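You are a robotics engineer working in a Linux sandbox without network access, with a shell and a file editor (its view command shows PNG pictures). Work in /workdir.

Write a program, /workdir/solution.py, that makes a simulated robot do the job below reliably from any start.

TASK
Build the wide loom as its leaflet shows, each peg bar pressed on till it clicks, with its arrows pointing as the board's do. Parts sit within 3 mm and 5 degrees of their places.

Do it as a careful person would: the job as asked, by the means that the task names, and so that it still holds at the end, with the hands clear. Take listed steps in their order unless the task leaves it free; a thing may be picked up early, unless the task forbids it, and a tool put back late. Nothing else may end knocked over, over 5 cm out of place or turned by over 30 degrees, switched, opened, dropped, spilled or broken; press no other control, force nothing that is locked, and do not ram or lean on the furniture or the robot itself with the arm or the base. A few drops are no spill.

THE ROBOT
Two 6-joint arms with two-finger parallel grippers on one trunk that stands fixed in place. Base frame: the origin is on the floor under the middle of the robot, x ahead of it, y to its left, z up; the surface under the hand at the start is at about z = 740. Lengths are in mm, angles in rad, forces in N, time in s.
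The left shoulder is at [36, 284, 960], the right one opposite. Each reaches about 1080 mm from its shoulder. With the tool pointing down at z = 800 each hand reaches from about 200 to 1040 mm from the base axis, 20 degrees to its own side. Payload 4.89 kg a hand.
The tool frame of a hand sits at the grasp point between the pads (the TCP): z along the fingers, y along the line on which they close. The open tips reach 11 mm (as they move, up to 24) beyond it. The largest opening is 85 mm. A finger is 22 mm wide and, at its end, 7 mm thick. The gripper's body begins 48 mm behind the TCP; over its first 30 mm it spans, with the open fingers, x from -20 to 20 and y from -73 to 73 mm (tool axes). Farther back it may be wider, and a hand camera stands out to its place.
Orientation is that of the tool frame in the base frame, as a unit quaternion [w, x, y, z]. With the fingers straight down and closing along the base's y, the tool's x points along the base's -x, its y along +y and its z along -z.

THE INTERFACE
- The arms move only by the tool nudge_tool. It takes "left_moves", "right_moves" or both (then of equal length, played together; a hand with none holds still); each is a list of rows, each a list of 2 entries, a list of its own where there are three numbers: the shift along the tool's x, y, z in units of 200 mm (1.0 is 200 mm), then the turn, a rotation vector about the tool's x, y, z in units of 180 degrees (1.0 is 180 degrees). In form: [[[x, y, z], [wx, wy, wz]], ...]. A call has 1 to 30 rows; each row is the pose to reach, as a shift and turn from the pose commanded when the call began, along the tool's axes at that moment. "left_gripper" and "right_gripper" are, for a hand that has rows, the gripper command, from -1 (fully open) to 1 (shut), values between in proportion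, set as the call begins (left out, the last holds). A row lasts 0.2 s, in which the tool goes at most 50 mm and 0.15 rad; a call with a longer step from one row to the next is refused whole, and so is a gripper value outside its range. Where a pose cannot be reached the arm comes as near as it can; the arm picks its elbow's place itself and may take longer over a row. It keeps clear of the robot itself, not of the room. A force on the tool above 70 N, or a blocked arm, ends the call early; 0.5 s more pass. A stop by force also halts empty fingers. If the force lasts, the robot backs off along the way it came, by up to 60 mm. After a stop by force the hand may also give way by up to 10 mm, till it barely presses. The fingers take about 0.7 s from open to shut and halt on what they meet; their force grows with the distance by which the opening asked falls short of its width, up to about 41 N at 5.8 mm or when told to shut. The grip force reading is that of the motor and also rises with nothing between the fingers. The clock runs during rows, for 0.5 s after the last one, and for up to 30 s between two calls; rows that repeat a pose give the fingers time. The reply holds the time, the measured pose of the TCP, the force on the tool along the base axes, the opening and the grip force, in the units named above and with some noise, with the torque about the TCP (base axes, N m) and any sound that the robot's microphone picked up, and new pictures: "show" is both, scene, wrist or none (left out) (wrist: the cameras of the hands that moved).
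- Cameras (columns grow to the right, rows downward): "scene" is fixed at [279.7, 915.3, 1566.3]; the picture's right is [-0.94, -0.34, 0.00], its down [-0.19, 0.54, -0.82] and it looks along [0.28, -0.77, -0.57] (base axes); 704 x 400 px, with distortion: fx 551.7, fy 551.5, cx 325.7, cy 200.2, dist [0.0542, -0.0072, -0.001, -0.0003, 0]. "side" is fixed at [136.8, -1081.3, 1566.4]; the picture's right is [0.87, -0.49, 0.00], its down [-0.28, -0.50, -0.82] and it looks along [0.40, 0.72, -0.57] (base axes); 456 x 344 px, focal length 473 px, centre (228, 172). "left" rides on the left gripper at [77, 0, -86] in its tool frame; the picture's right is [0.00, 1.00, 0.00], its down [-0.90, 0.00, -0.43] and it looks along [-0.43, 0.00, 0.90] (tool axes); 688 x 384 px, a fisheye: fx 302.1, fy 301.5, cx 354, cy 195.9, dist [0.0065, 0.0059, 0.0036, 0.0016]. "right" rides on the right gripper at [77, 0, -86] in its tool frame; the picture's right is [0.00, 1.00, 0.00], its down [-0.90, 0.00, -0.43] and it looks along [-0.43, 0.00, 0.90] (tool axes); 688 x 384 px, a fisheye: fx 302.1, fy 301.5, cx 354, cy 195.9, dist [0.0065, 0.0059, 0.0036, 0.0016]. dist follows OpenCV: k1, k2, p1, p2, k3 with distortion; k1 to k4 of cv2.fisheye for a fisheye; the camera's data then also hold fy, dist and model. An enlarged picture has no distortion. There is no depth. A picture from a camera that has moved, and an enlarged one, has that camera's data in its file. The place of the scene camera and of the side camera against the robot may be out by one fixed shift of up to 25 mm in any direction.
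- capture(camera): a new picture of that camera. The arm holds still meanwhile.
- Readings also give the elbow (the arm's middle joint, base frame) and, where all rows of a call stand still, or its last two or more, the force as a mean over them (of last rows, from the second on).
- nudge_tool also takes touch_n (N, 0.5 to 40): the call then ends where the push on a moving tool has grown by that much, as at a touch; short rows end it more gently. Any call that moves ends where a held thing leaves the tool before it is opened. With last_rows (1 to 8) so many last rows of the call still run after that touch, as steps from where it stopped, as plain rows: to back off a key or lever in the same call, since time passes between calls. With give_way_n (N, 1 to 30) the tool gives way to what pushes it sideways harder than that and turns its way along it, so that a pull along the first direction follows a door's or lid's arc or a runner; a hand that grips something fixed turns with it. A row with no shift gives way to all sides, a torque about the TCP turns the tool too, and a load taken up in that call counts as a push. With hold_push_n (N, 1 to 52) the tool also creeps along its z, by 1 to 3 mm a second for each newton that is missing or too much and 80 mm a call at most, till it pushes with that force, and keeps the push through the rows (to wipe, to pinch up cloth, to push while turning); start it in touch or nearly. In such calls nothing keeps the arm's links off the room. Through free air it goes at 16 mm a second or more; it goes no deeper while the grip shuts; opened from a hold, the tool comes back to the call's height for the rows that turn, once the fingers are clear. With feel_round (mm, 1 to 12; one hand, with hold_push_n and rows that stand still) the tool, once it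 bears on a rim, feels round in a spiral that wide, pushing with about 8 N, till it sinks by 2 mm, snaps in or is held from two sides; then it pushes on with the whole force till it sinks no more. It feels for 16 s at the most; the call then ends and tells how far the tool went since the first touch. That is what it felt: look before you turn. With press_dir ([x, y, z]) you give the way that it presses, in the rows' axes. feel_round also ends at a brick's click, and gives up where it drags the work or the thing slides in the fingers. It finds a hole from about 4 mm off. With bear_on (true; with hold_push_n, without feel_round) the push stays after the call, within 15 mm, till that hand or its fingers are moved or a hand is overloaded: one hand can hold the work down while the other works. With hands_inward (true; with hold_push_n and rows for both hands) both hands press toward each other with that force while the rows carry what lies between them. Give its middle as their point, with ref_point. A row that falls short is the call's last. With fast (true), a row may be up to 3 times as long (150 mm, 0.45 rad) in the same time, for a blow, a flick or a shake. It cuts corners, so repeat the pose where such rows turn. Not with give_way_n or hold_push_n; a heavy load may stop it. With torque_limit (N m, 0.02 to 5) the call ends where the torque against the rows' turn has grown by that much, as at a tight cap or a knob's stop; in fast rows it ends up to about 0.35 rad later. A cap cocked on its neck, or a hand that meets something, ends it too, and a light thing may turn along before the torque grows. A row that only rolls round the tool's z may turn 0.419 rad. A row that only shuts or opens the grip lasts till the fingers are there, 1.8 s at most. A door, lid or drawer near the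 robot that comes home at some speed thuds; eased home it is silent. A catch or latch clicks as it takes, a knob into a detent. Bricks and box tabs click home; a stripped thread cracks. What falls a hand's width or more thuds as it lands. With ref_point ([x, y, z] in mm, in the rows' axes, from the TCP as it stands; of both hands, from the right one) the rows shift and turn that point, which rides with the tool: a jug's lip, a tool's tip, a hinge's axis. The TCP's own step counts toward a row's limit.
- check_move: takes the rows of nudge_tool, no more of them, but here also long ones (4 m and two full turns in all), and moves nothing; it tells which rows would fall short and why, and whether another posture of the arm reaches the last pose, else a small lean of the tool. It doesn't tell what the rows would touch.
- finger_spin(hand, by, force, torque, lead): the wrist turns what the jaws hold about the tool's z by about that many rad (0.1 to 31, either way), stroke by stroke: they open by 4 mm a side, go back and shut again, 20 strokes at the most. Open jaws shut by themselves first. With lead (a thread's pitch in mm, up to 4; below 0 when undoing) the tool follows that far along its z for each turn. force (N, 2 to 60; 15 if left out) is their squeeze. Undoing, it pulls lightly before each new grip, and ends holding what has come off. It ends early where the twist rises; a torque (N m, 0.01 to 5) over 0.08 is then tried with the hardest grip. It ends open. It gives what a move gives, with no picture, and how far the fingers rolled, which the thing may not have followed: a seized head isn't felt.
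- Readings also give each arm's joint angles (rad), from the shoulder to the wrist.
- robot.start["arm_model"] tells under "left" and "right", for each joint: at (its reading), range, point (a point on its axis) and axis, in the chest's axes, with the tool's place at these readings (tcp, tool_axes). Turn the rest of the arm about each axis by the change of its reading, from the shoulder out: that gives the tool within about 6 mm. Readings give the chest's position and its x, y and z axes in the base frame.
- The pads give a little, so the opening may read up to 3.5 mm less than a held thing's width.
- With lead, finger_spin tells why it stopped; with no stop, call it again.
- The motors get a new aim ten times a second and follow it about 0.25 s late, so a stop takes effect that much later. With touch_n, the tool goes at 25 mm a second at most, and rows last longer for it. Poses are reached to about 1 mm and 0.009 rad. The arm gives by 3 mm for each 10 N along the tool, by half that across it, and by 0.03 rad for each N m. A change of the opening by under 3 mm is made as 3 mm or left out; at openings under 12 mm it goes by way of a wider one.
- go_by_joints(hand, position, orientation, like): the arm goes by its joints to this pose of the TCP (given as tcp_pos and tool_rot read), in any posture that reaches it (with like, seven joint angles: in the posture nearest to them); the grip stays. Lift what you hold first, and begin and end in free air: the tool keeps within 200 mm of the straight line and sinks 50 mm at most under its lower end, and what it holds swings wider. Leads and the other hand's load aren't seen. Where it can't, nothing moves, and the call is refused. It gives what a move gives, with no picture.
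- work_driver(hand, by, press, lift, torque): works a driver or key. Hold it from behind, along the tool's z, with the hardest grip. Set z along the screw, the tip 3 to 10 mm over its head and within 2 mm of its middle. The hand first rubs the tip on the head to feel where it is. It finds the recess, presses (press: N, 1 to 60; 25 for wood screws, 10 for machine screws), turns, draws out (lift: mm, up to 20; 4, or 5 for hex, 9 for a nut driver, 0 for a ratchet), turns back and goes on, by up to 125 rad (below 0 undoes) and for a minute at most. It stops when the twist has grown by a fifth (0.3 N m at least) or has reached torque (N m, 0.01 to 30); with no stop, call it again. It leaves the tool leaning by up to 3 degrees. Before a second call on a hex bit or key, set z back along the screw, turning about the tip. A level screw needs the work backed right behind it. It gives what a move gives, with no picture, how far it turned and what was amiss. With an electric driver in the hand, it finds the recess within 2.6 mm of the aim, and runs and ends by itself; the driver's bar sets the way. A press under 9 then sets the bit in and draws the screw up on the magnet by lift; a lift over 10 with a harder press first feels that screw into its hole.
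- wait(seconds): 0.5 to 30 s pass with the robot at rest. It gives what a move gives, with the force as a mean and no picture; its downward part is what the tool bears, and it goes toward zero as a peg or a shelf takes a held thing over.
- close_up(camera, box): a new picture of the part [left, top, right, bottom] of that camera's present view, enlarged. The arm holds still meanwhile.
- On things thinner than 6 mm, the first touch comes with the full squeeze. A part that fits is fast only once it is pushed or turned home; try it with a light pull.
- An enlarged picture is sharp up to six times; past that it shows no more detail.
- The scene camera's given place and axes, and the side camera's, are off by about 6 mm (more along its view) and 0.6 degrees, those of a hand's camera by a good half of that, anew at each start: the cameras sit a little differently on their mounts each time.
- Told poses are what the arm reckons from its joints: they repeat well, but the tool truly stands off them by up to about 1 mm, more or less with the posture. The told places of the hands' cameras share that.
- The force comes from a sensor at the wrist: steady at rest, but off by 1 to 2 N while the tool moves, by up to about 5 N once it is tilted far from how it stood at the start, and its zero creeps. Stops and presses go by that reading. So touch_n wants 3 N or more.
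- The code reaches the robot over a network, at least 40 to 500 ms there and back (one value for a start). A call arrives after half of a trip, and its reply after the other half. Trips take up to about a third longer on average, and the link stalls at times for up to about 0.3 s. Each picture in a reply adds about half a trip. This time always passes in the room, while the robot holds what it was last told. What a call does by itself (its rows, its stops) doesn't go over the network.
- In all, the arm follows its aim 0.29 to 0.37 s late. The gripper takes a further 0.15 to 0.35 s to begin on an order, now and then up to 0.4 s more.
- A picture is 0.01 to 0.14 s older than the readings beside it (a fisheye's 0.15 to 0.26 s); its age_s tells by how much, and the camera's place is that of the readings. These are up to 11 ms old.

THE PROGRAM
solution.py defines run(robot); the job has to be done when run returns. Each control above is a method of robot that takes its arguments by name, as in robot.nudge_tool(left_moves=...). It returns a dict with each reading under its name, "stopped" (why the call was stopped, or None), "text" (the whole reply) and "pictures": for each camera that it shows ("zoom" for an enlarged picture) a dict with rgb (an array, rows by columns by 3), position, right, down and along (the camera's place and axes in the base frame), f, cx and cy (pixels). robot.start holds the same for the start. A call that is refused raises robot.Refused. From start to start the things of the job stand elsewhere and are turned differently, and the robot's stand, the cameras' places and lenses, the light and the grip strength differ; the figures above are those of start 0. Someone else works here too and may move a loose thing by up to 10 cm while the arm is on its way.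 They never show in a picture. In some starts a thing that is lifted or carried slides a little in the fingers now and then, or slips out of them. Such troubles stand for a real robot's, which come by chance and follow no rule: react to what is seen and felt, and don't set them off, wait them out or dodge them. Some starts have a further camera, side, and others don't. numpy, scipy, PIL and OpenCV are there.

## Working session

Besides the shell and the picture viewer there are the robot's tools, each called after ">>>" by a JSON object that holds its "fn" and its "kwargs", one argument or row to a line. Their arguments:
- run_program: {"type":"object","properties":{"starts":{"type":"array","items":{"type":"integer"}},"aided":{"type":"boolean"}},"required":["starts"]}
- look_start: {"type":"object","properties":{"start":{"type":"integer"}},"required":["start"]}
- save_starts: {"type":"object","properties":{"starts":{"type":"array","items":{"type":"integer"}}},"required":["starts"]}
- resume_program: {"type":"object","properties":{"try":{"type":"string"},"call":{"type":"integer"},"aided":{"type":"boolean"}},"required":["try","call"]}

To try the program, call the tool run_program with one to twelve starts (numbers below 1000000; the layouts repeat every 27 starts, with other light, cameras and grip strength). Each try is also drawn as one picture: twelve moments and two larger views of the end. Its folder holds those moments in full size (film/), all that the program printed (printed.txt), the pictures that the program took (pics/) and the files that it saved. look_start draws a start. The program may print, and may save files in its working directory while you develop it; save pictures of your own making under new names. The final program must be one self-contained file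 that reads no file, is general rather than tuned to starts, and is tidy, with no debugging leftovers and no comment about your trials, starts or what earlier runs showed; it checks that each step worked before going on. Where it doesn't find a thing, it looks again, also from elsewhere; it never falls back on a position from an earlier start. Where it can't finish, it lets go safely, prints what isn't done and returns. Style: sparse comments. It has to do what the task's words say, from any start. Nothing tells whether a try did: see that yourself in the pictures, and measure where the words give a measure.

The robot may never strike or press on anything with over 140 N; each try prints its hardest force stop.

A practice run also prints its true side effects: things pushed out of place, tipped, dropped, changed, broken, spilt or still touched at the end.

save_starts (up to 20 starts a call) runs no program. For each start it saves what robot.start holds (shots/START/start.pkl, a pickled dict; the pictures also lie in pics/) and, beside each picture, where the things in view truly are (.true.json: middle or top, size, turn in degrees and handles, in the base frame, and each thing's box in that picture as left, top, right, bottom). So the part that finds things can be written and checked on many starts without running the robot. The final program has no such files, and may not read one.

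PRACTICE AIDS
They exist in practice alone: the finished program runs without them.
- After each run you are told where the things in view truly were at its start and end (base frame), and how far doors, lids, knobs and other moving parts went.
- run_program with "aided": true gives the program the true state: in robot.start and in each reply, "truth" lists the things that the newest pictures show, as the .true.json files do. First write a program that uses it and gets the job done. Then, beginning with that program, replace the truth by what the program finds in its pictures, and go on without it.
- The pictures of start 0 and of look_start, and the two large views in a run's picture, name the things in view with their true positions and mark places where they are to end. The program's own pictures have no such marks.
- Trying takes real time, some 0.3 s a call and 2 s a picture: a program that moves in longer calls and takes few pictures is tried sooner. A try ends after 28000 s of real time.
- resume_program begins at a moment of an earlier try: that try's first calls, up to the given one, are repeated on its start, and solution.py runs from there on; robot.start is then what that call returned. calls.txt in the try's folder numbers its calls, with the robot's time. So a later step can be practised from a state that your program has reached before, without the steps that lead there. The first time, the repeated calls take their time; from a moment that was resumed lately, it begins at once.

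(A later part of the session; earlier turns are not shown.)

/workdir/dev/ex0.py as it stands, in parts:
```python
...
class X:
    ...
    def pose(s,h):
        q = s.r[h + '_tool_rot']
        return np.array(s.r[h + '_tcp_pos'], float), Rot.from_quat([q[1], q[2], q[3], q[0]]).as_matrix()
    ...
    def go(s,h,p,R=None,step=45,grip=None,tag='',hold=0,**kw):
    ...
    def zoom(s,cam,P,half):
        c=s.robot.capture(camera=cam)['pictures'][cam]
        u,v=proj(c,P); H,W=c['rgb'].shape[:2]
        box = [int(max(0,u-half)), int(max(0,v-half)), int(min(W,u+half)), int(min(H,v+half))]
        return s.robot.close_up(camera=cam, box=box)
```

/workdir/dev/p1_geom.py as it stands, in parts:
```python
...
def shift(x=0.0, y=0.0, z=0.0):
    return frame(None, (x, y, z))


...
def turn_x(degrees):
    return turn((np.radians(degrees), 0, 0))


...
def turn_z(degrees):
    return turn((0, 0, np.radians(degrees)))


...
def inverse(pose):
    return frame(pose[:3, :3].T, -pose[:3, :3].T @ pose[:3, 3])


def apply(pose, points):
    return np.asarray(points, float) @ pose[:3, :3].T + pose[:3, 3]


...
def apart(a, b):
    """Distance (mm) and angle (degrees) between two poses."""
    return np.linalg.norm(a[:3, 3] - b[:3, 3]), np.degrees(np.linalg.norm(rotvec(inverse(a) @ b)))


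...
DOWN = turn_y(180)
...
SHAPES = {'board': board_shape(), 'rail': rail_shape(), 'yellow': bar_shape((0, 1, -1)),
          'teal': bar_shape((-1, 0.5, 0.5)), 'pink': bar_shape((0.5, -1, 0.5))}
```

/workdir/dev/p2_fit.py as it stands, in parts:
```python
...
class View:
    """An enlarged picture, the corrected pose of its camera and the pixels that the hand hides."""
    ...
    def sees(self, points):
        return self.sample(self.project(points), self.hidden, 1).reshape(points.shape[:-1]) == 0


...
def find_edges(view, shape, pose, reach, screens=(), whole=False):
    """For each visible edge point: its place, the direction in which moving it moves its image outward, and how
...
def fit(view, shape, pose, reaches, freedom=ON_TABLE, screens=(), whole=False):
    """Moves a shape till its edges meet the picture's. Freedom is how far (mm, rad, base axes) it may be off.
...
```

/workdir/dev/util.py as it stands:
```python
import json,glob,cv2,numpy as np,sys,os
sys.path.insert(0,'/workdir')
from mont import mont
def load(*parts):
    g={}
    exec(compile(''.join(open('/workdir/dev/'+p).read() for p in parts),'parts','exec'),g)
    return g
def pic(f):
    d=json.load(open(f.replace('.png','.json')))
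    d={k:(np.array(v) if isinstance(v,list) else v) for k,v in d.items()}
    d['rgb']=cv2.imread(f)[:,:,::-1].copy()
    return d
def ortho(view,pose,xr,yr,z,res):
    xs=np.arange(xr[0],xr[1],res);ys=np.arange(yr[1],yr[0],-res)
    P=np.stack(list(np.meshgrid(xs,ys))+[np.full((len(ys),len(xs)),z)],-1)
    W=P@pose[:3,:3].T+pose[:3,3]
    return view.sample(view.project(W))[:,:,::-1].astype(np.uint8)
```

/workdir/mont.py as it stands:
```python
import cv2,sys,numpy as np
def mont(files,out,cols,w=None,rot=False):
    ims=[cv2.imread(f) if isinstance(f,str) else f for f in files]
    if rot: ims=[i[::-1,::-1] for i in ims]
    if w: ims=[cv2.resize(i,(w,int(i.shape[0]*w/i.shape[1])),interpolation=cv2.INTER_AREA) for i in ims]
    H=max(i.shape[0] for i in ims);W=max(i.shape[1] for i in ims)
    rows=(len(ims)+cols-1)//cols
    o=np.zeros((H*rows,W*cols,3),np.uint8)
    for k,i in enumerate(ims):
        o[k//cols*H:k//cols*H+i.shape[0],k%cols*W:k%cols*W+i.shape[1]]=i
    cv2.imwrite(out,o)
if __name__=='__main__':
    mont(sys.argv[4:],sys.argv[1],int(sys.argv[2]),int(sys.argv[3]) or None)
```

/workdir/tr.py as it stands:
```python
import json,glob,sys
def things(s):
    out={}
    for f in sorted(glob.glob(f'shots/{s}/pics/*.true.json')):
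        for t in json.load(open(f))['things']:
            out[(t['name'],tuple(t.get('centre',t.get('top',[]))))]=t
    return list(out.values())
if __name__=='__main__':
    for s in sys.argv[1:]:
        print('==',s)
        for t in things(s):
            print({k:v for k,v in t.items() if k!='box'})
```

View /workdir/pics/a.png

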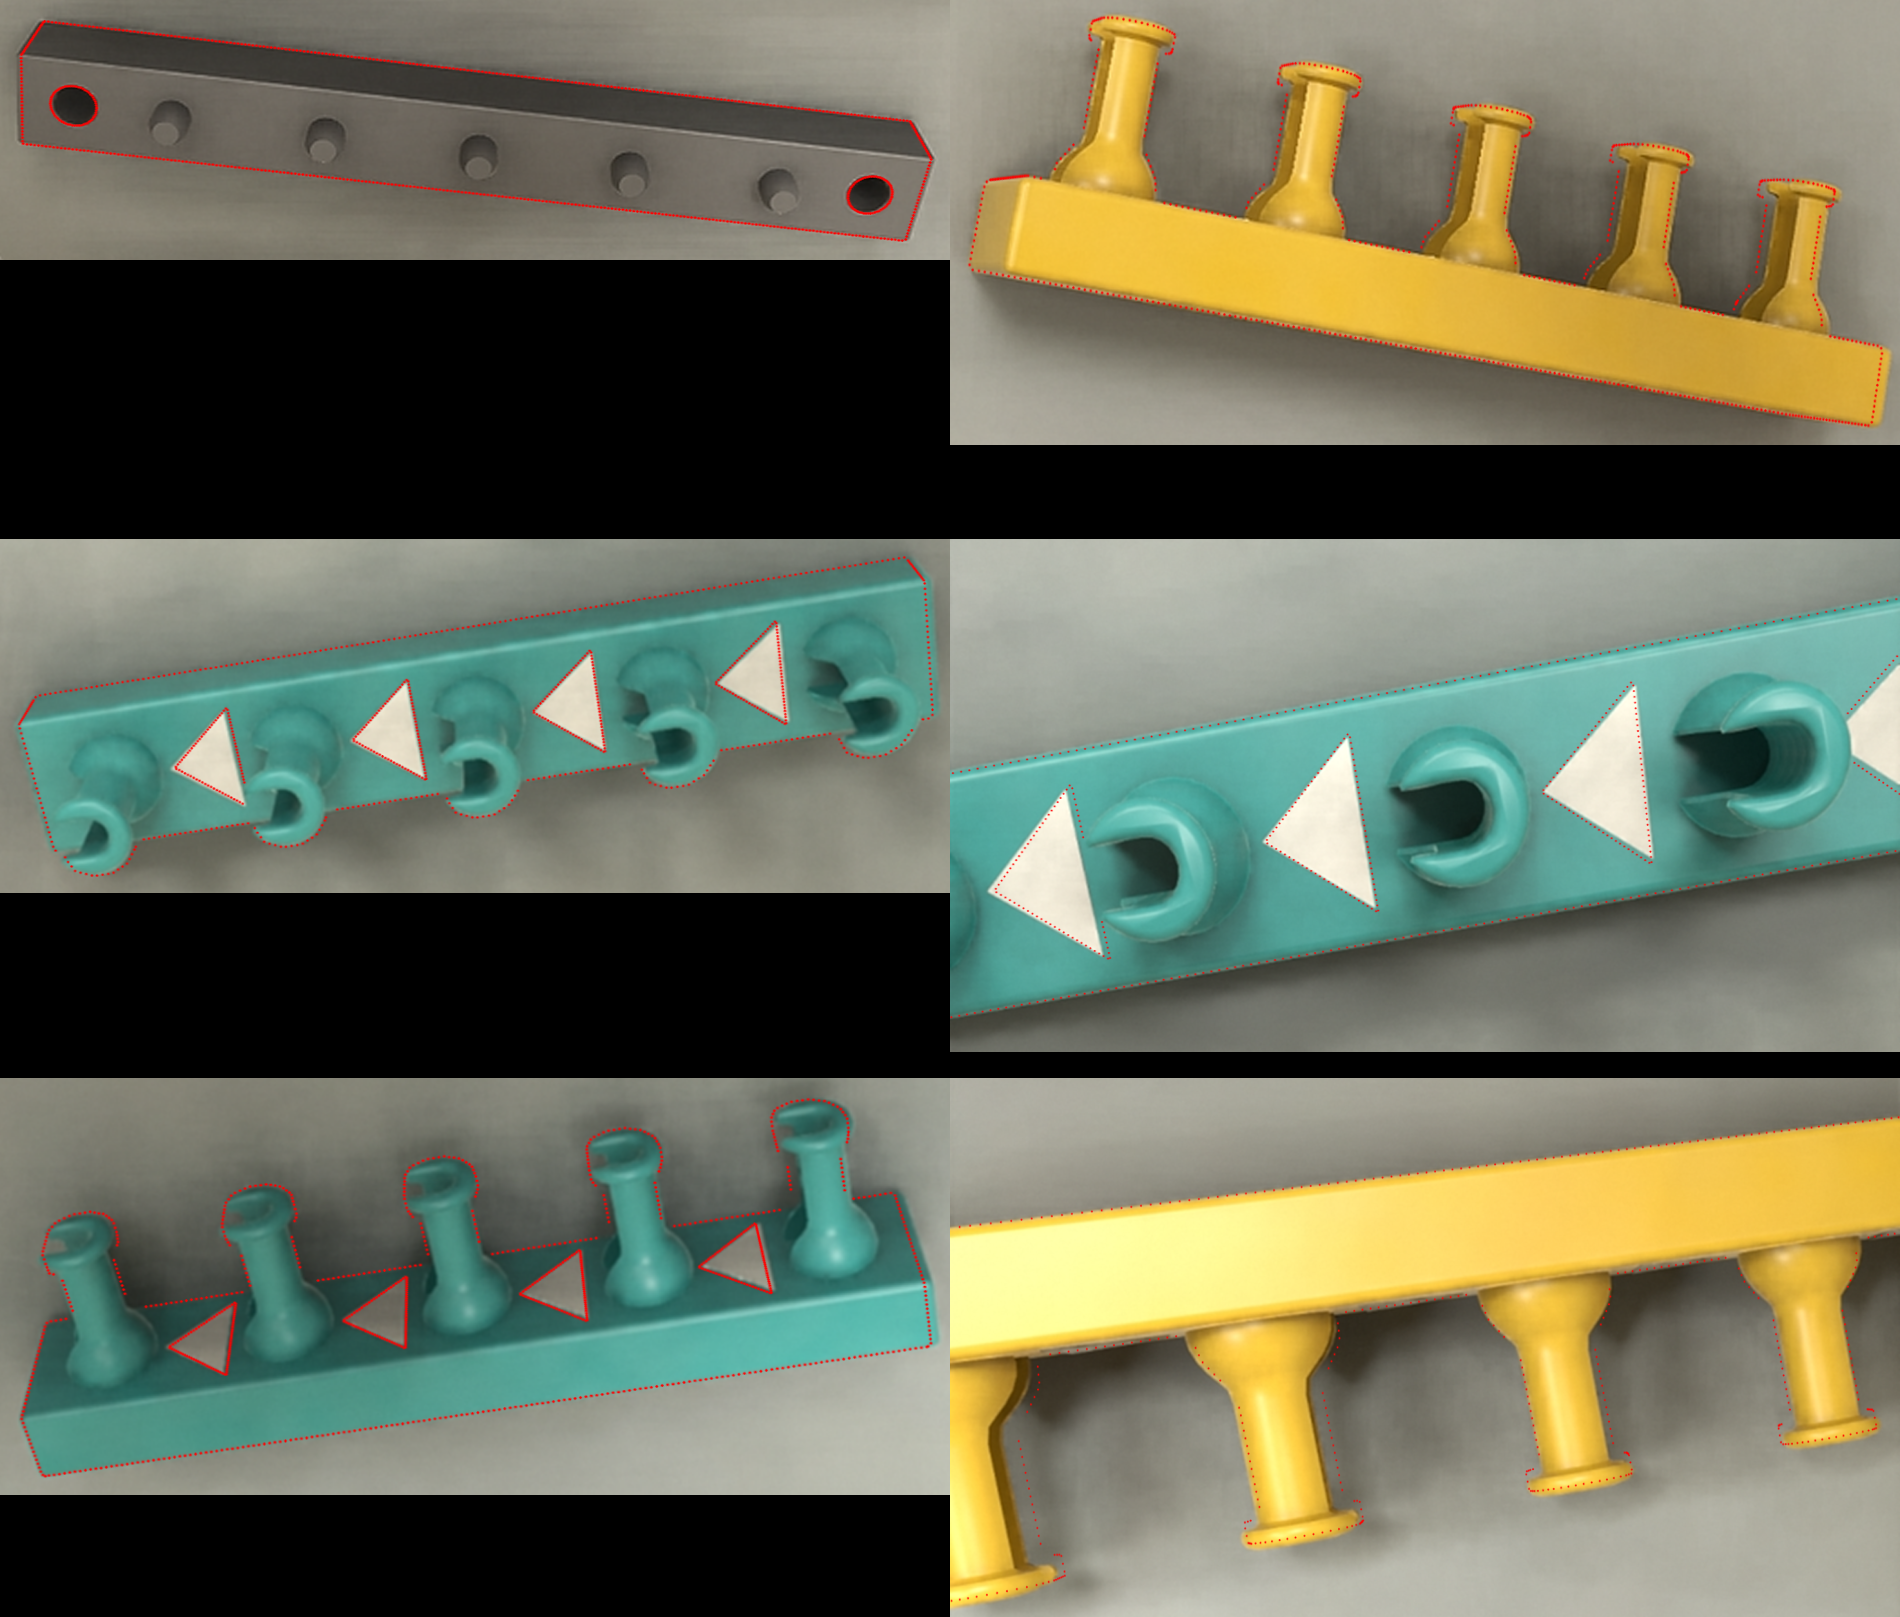

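```bash
cd /workdir/dev; cat > t_reg.py <<'E'
from util import *
import pickle
from tr import things
import scipy.sparse as sp, scipy.sparse.linalg as spl
globals().update(load('p1_geom.py','p2_fit.py'))
np.set_printoptions(suppress=True,linewidth=200)
os.chdir('/workdir')
M=pickle.load(open('dev/cal2.pkl','rb'))
def tpose(t):
    x,y,z=t['centre']
    if 'board' in t['name']: return 'board',shift(x,y,740)@turn_z(t['yaw'])@shift(0,2.5,0)
    if 'rail' in t['name']: return 'rail',shift(x,y,740)@turn_z(t['yaw']+90)
    k=t['name'].split()[0]
    return k,(shift(x,y,748)@turn_z(t['yaw'])@turn_x(90)@shift(0,0,-13) if t['tilt'] else shift(x,y,740)@turn_z(t['yaw']))
P=[tpose(t) for t in things(2) if 'gear' not in t['name']]
fs=sorted(glob.glob('runs/008_start2/pics/*zoom.png'))
pics=[(f,'right' if i<8 else 'left') for i,f in enumerate(fs)]+[('runs/004_start2/pics/%03d_zoom.png'%i,'right' if i<20 else 'left') for i in (9,10,12,14,17,19,22,24,26,29)]
cols={};rows=[];Y=[];prior={}
def add(d,y):
    rows.append({cols.setdefault(k,len(cols)):v for k,v in d.items()});Y.append(y)
for f,h in pics:
    v=View(pic(f),M[h][0])
    v.hidden=cv2.dilate((cv2.blur(v.rgb.mean(2),(25,25))<50).astype(np.uint8),np.ones((41,41)))
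    for j,(k,p) in enumerate(P):
        S=SHAPES[k]
        if v.sees(apply(p,S.corners)).mean()<.3 or v.eye[2]<830: continue
        q,s,n=fit(v,S,p,(3,1.5))
        if s<.6 or n<60 or apart(p,q)[0]>3: continue
        X,O,off=find_edges(v,S,q,1.2)
        L=apply(inverse(q),X);Ob=O@q[:3,:3]
        mark=np.abs(L[:,2]-S.marks[0][0,2])<1e-3
        mark&=(np.abs(L[:,1])<(60 if k=='board' else 7))&(np.abs(L[:,0])<S.high[0]-2)
        off=off+((X-apply(p,L))*O).sum(1)
        Oc=O@v.pose[:3,:3];Pc=(X-v.eye)@v.pose[:3,:3];C=np.cross(Pc,Oc)
        g=k if k in('board','rail') else 'bar'
        for i in np.flatnonzero(np.isfinite(off))[::2]:
            d={}
            for a in range(3):
                d[(h,'t',a)]=d[(f,'t',a)]=-Oc[i,a];d[(h,'r',a)]=d[(f,'r',a)]=-C[i,a]*.01
                prior[(f,'t',a)]=.15;prior[(f,'r',a)]=.03
            d[(h,j,'x')]=O[i,0];d[(h,j,'y')]=O[i,1];d[(h,j,'a')]=np.cross(X[i]-p[:3,3],O[i])[2]*.01
            px=Pc[i,2]/v.f;n=Ob[i]
            d[('G','du')]=Oc[i,0]*px;d[('G','dv')]=Oc[i,1]*px
            d[('G','focal%',h)]=(Oc[i,:2]@Pc[i,:2])/100
            if mark[i]:
                d[('G',g,'mark px')]=px;d[('G',g,'mark grow')]=1;d[('G',g,'mark z')]=n[2]
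                if g!='rail': d[('G',g,'mark x')]=n[0];d[('G',g,'mark tip')]=max(n[0],0)
                else: d[('G',g,'mark out')]=n[0]*np.sign(L[i,0])
            else:
                d[('G',k,'px',h)]=px;d[('G',g,'round')]=-(np.abs(n).sum()-1)
                if g!='board': d[('G',g,'hx')]=abs(n[0]);d[('G',g,'hy')]=abs(n[1]);d[('G',g,'top')]=max(n[2],0)
            add(d,off[i])
A=sp.lil_matrix((len(rows),len(cols)))
for i,r in enumerate(rows):
    for c,x in r.items(): A[i,c]=x
A=A.tocsr();Y=np.array(Y);w=np.ones(len(Y))
lam=np.array([(.6/prior.get(k,0.001 if k[0]=='G' and any(s in str(k) for s in sys.argv[1:]) else 10))**2 for k in cols])
for it in range(8):
    H=(A.T@sp.diags(w)@A).toarray()+np.diag(lam);x=np.linalg.solve(H,A.T@(w*Y));r=Y-A@x;w=1/(1+(r/.4)**2)**2
print(len(Y),np.median(np.abs(r)))
sd=np.sqrt(np.diag(np.linalg.inv(H)))*.4
print('; '.join('%s %.2f±%.2f'%(' '.join(map(str,k[1:] if k[0]=='G' else k)),x[c],sd[c]) for k,c in sorted(cols.items(),key=lambda a:str(a)) if k[0]=='G' or k[0] in M and k[1]=='t'))
E
python3 t_reg.py; python3 t_reg.py focal
```

```text
9334 0.08852686382132315
bar hx -0.08±0.04; bar hy -0.14±0.04; bar mark grow 0.17±0.15; bar mark px 0.14±0.06; bar mark tip -0.69±0.39; bar mark x 0.46±0.14; bar mark z 0.01±0.05; bar round -0.31±0.11; bar top -0.18±0.07; board mark grow 0.54±0.24; board mark px -0.16±0.11; board mark tip -1.17±0.62; board mark x -0.46±0.27; board mark z -0.10±0.10; board px left -0.35±0.05; board px right -0.42±0.06; board round 2.20±0.13; du -0.12±0.11; dv 0.09±0.15; focal% left 0.06±0.08; focal% right 0.01±0.08; pink px left 0.39±0.10; pink px right 0.18±0.09; rail hx -0.02±0.05; rail hy 0.24±0.07; rail mark grow 0.02±0.07; rail mark out -0.95±0.04; rail mark px -0.40±0.09; rail mark z -0.62±0.09; rail px left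 0.19±0.05; rail px right 0.11±0.05; rail round 0.69±0.21; rail top -0.60±0.15; teal px left -0.09±0.07; teal px right -0.08±0.06; yellow px left -0.19±0.06; yellow px right -0.16±0.06; left t 0 0.20±0.10; left t 1 -0.47±0.11; left t 2 1.97±0.20; right t 0 -0.10±0.09; right t 1 -0.44±0.09; right t 2 2.19±0.20
9334 0.08835934115953067
bar hx -0.08±0.04; bar hy -0.14±0.04; bar mark grow 0.17±0.15; bar mark px 0.14±0.06; bar mark tip -0.69±0.39; bar mark x 0.46±0.14; bar mark z 0.00±0.05; bar round -0.31±0.11; bar top -0.19±0.07; board mark grow 0.54±0.24; board mark px -0.16±0.11; board mark tip -1.18±0.62; board mark x -0.45±0.27; board mark z -0.10±0.10; board px left -0.34±0.05; board px right -0.42±0.05; board round 2.21±0.13; du -0.11±0.11; dv 0.06±0.13; focal% left 0.00±0.00; focal% right 0.00±0.00; pink px left 0.40±0.10; pink px right 0.18±0.09; rail hx -0.02±0.05; rail hy 0.24±0.07; rail mark grow 0.03±0.07; rail mark out -0.94±0.04; rail mark px -0.40±0.09; rail mark z -0.62±0.09; rail px left 0.19±0.05; rail px right 0.11±0.05; rail round 0.69±0.21; rail top -0.60±0.15; teal px left -0.08±0.07; teal px right -0.07±0.06; yellow px left -0.19±0.06; yellow px right -0.16±0.06; left t 0 0.22±0.10; left t 1 -0.46±0.10; left t 2 2.09±0.08; right t 0 -0.10±0.09; right t 1 -0.45±0.09; right t 2 2.21±0.08
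```

```bash
cd /workdir/dev
cat > e4.py <<'E'
def run(robot):
    x=X(robot); h='right'
    np.set_printoptions(suppress=True,precision=2,linewidth=200)
    x.go('left',[500,450,1050],DOWN)
    x.go(h,[700,-50,900],DOWN)
    x.go(h,[700,-50,850],DOWN)
    p0,R=x.pose(h); cmd=p0.copy()
    def mv(d,n=1,hold=0,**kw):
        nonlocal cmd
        d=np.array(d,float)
        rows=[[list(DOWN.T@d*(i+1)/n/200),[0,0,0]] for i in range(n)]
        x.r=robot.nudge_tool(right_moves=rows+[rows[-1]]*hold,**kw); cmd=cmd+d
        p,R2=x.pose(h)
        print(d,n,hold,'err',p-cmd,np.degrees(Rot.from_matrix(R2@DOWN.T).as_rotvec()))
    mv([0,0,0]);mv([0,0,0],1,5)
    for d in ([0.3,0,0],[0.3,0,0],[-0.3,0,0],[-0.3,0,0],[0,.3,0],[0,.3,0],[0,-.3,0],[0,-.3,0],[1,0,0],[-1,0,0],[0,1,0],[0,-1,0],[5,0,0],[-5,0,0],[0,5,0],[0,-5,0]): mv(d)
    for k in range(2):
        mv([0,0,-7],3);mv([0,0,-2],2);mv([0,0,-3],3,touch_n=8);mv([0,0,12],2)
    mv([0,0,-7],3,4);mv([0,0,0],1,5)
    x.go(h,[850,-300,900],DOWN)
    for xx in (940,960,970,975,980):
        x.go(h,[xx,-330,840],DOWN,tag='reach%d'%xx)
        print(x.r['right_joint angles'])
    x.go(h,[800,-300,900],DOWN)
    print(robot.check_move(right_moves=[[[-1.2,0,0],[0,0,0]]]))
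E
cat ex0.py e4.py > ../solution.py
```

```text
(no output)
```

>>> {"fn": "run_program", "kwargs": {
  "starts": [10],
  "aided": true
}}

```text
start 10: the program ran to its end; ended at 48 s after 39 calls; force stops 0; side effects: none; picture: runs/009_start10/film.png
truly, at the start (base frame, mm): loom board middle [794.0, 40.0, 755.0], turned -89.0 degrees; stud rail middle [907.0, -61.0, 748.0], turned 0.0 degrees; stud rail middle [893.0, 407.0, 748.0], turned 121.0 degrees; stud rail middle [952.0, -52.0, 748.0], turned -4.0 degrees; stud rail middle [929.0, 141.0, 748.0], turned -171.0 degrees; pink peg bar middle [513.0, -144.0, 748.0], turned 112.0 degrees; pink peg bar middle [1012.0, 313.0, 748.0], turned 5.0 degrees; teal peg bar middle [932.0, -250.0, 748.0], turned 57.0 degrees; teal peg bar middle [619.0, 203.0, 748.0], turned 18.0 degrees; yellow peg bar middle [758.0, -246.0, 748.0], turned -157.0 degrees; yellow peg bar middle [760.0, 234.0, 748.0], turned 164.0 degrees; teal peg bar middle [625.0, -81.0, 748.0], turned 75.0 degrees; teal peg bar middle [761.0, 352.0, 748.0], turned 72.0 degrees; pink peg bar middle [520.0, 270.0, 748.0], turned 176.0 degrees; pink peg bar middle [577.0, 98.0, 748.0], turned -77.0 degrees; large gear middle [716.0, -405.0, 767.0], turned -90.0 degrees
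truly, at the end (base frame, mm): loom board middle [794.0, 40.0, 755.0], turned -89.0 degrees; stud rail middle [907.0, -61.0, 748.0], turned 0.0 degrees; stud rail middle [893.0, 407.0, 748.0], turned 121.0 degrees; stud rail middle [952.0, -52.0, 748.0], turned -4.0 degrees; stud rail middle [929.0, 141.0, 748.0], turned -171.0 degrees; pink peg bar middle [513.0, -144.0, 748.0], turned 112.0 degrees; pink peg bar middle [1012.0, 313.0, 748.0], turned 5.0 degrees; teal peg bar middle [932.0, -250.0, 748.0], turned 57.0 degrees; teal peg bar middle [619.0, 203.0, 748.0], turned 18.0 degrees; yellow peg bar middle [758.0, -246.0, 748.0], turned -157.0 degrees; yellow peg bar middle [760.0, 234.0, 748.0], turned 164.0 degrees; teal peg bar middle [625.0, -81.0, 748.0], turned 75.0 degrees; teal peg bar middle [761.0, 352.0, 748.0], turned 72.0 degrees; pink peg bar middle [520.0, 270.0, 748.0], turned 176.0 degrees; pink peg bar middle [577.0, 98.0, 748.0], turned -77.0 degrees; small gear middle [816.0, -355.0, 768.0], turned -90.0 degrees
es the last pose from here)', 'right hand would fall short': 'row 1 (row 1: joint 3 at its end (1 is at the shoulder); short by 81.0 mm and 0.0 rad; no clear posture reaches the last pose from here)', 'truth': [{'name': 'loom board', 'centre': [794.0, 40.0, 755.0], 'size': [250.0, 165.0, 30.0], 'yaw': -89.0, 'tilt': 0, 'foot_top_z': [740.0, 770.0]}, {'name': 'stud rail', 'centre': [907.0, -61.0, 748.0], 'size': [16.0, 144.0, 17.0], 'yaw': 0.0, 'tilt': 0, 'foot_top_z': [740.0, 757.0]}, {'name': 'stud rail', 'centre': [893.0, 407.0, 748.0], 'size': [16.0, 144.0, 17.0], 'yaw': 121.0, 'tilt': 0, 'foot_top_z': [740.0, 757.0]}, {'name': 'stud rail', 'centre': [952.0, -52.0, 748.0], 'size': [16.0, 144.0, 17.0], 'yaw': -4.0, 'tilt': 0, 'foot_top_z':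 [740.0, 757.0]}, {'name': 'stud rail', 'centre': [929.0, 141.0, 748.0], 'size': [16.0, 144.0, 17.0], 'yaw': -171.0, 'tilt': 0, 'foot_top_z': [740.0, 757.0]}, {'name': 'pink peg bar', 'centre': [513.0, -144.0, 748.0], 'size': [99.0, 16.0, 26.0], 'yaw': 112.0, 'tilt': 90, 'foot_top_z': [740.0, 756.0]}, {'name': 'pink peg bar', 'centre': [1012.0, 313.0, 748.0], 'size': [99.0, 16.0, 26.0], 'yaw': 5.0, 'tilt': 90, 'foot_top_z': [740.0, 756.0]}, {'name': 'teal peg bar', 'centre': [932.0, -250.0, 748.0], 'size': [99.0, 16.0, 26.0], 'yaw': 57.0, 'tilt': 90, 'foot_top_z': [740.0, 756.0]}, {'name': 'teal peg bar', 'centre': [619.0, 203.0, 748.0], 'size': [99.0, 16.0, 26.0], 'yaw': 18.0, 'tilt': 90, 'foot_top_z': [740.0, 756.0]}, {'name': 'yellow peg bar', 'centre': [758.0, -246.0, 748.0], 'size': [99.0, 16.0, 26.0], 'yaw': -157.0, 'tilt': 90, 'foot_top_z': [740.0, 756.0]}, {'name': 'yellow peg bar', 'centre': [760.0, 234.0, 748.0], 'size': [99.0, 16.0, 26.0], 'yaw': 164.0, 'tilt': 90, 'foot_top_z': [740.0, 756.0]}, {'name': 'teal peg bar', 'centre': [625.0, -81.0, 748.0], 'size': [99.0, 16.0, 26.0], 'yaw': 75.0, 'tilt': 90, 'foot_top_z': [740.0, 756.0]}, {'name': 'teal peg bar', 'centre': [761.0, 352.0, 748.0], 'size': [99.0, 16.0, 26.0], 'yaw': 72.0, 'tilt': 90, 'foot_top_z': [740.0, 756.0]}, {'name': 'pink peg bar', 'centre': [520.0, 270.0, 748.0], 'size': [99.0, 16.0, 26.0], 'yaw': 176.0, 'tilt': 90, 'foot_top_z': [740.0, 756.0]}, {'name': 'pink peg bar', 'centre': [577.0, 98.0, 748.0], 'size': [99.0, 16.0, 26.0], 'yaw': -77.0, 'tilt': 90, 'foot_top_z': [740.0, 756.0]}, {'name': 'small gear', 'centre': [816.0, -355.0, 768.0], 'size': [35.0, 34.0, 55.0], 'yaw': -90.0, 'tilt': 0, 'foot_top_z': [740.0, 795.0]}], 'pictures': {}}
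```

```bash
cd /workdir; cut -c1-330 runs/*_start10/printed.txt | head -28
```

```text
[0. 0. 0.] 1 0 err [0.1 0.  0.3] [ 0.11 -0.34  0.  ]
[0. 0. 0.] 1 5 err [0.1 0.  0.3] [ 0.11 -0.34  0.  ]
[0.3 0.  0. ] 1 0 err [-0.2  0.   0.3] [ 0.11 -0.34  0.  ]
[0.3 0.  0. ] 1 0 err [-0.5  0.   0.3] [ 0.11 -0.34  0.  ]
[-0.3  0.   0. ] 1 0 err [-0.2  0.   0.3] [ 0.11 -0.34  0.  ]
[-0.3  0.   0. ] 1 0 err [0.1 0.  0.3] [ 0.11 -0.34  0.  ]
[0.  0.3 0. ] 1 0 err [ 0.1 -0.3  0.3] [ 0.11 -0.34  0.  ]
[0.  0.3 0. ] 1 0 err [ 0.1 -0.6  0.3] [ 0.11 -0.34  0.  ]
[ 0.  -0.3  0. ] 1 0 err [ 0.1 -0.3  0.3] [ 0.11 -0.34  0.  ]
[ 0.  -0.3  0. ] 1 0 err [0.1 0.  0.3] [ 0.11 -0.34  0.  ]
[1. 0. 0.] 1 0 err [ 0.6 -0.7  0.1] [ 0.11 -0.34  0.  ]
[-1.  0.  0.] 1 0 err [0.4 0.  0.1] [ 0.11 -0.34  0.  ]
[0. 1. 0.] 1 0 err [ 0.1 -0.1  0.3] [ 0.11 -0.34  0.  ]
[ 0. -1.  0.] 1 0 err [ 0.4 -0.1  0.3] [ 0.11 -0.34  0.  ]
[5. 0. 0.] 1 0 err [ 0.4 -0.3  0.7] [ 0.11 -0.34  0.  ]
[-5.  0.  0.] 1 0 err [ 0.3 -0.7  0.1] [ 0.11 -0.34  0.  ]
[0. 5. 0.] 1 0 err [-0.3 -0.3  0.4] [ 0.11 -0.34  0.  ]
[ 0. -5.  0.] 1 0 err [ 0.4 -0.7  0.2] [ 0.11 -0.34  0.  ]
[ 0.  0. -7.] 3 0 err [ 0.6 -0.6  0.2] [ 0.11 -0.34  0.  ]
[ 0.  0. -2.] 2 0 err [ 0.7 -0.7  0. ] [ 0.11 -0.34  0.  ]
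[ 0.  0. -3.] 3 0 err [ 0.7 -0.7 -0.2] [ 0.11 -0.34  0.  ]
[ 0.  0. 12.] 2 0 err [ 0.6 -0.5 -0.1] [ 0.11 -0.34  0.  ]
[ 0.  0. -7.] 3 0 err [ 0.5 -0.9  0.2] [ 0.11 -0.34  0.  ]
[ 0.  0. -2.] 2 0 err [ 0.6 -0.7  0.4] [ 0.11 -0.34  0.  ]
[ 0.  0. -3.] 3 0 err [ 0.7 -0.7  0.4] [ 0.11 -0.34  0.  ]
[ 0.  0. 12.] 2 0 err [ 0.5 -0.6 -0.2] [ 0.11 -0.23  0.  ]
[ 0.  0. -7.] 3 4 err [ 0.8 -0.6  0. ] [ 0.11 -0.34  0.  ]
[0. 0. 0.] 1 5 err [ 0.8 -0.6  0.1] [ 0.11 -0.34  0.  ]
```

```bash
cd /workdir; cut -c1-230 runs/*_start10/printed.txt | tail -11
```

```text
reach940 41.7 [940.1, -330.1, 840.7] [0.001, 0.0, 1.0, -0.002] F [-0.4, -0.6, 0.7] T [0.07, -0.07, 0.0] gap 85.1 0.1 None []
[-0.049, 1.14, 0.0, 0.572, 1.714, 1.576, -0.049]
reach960 42.7 [959.7, -329.5, 840.4] [0.002, 0.0, 1.0, -0.002] F [-0.5, 0.1, 0.2] T [-0.02, -0.1, 0.0] gap 85.1 0.1 None []
[-0.047, 1.241, 0.0, 0.372, 1.614, 1.576, -0.047]
reach970 43.7 [969.8, -330.2, 839.1] [0.001, 0.0, 1.0, 0.002] F [-0.4, 0.0, 0.0] T [-0.02, -0.05, -0.02] gap 85.1 0.0 None []
[-0.051, 1.328, 0.0, 0.195, 1.524, 1.567, -0.051]
reach975 44.8 [972.8, -330.2, 839.6] [0.0, 0.0, 1.0, 0.002] F [-0.4, 0.1, 0.4] T [-0.02, -0.06, 0.0] gap 85.1 0.0 None []
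[-0.049, 1.382, 0.0, 0.08, 1.463, 1.567, -0.051]
reach980 45.8 [972.9, -330.2, 839.8] [0.0, 0.0, 1.0, 0.002] F [-0.3, 0.2, 0.3] T [-0.03, -0.04, 0.0] gap 85.1 0.0 None []
[-0.049, 1.382, 0.0, 0.08, 1.463, 1.567, -0.051]
{'stopped': None, 'text': 'right hand would fall short: row 1 (row 1: joint 3 at its end (1 is at the shoulder); short by 81.0 mm and 0.0 rad; no clear posture reaches the last pose from here)', 'right hand would fall short': 'row
```

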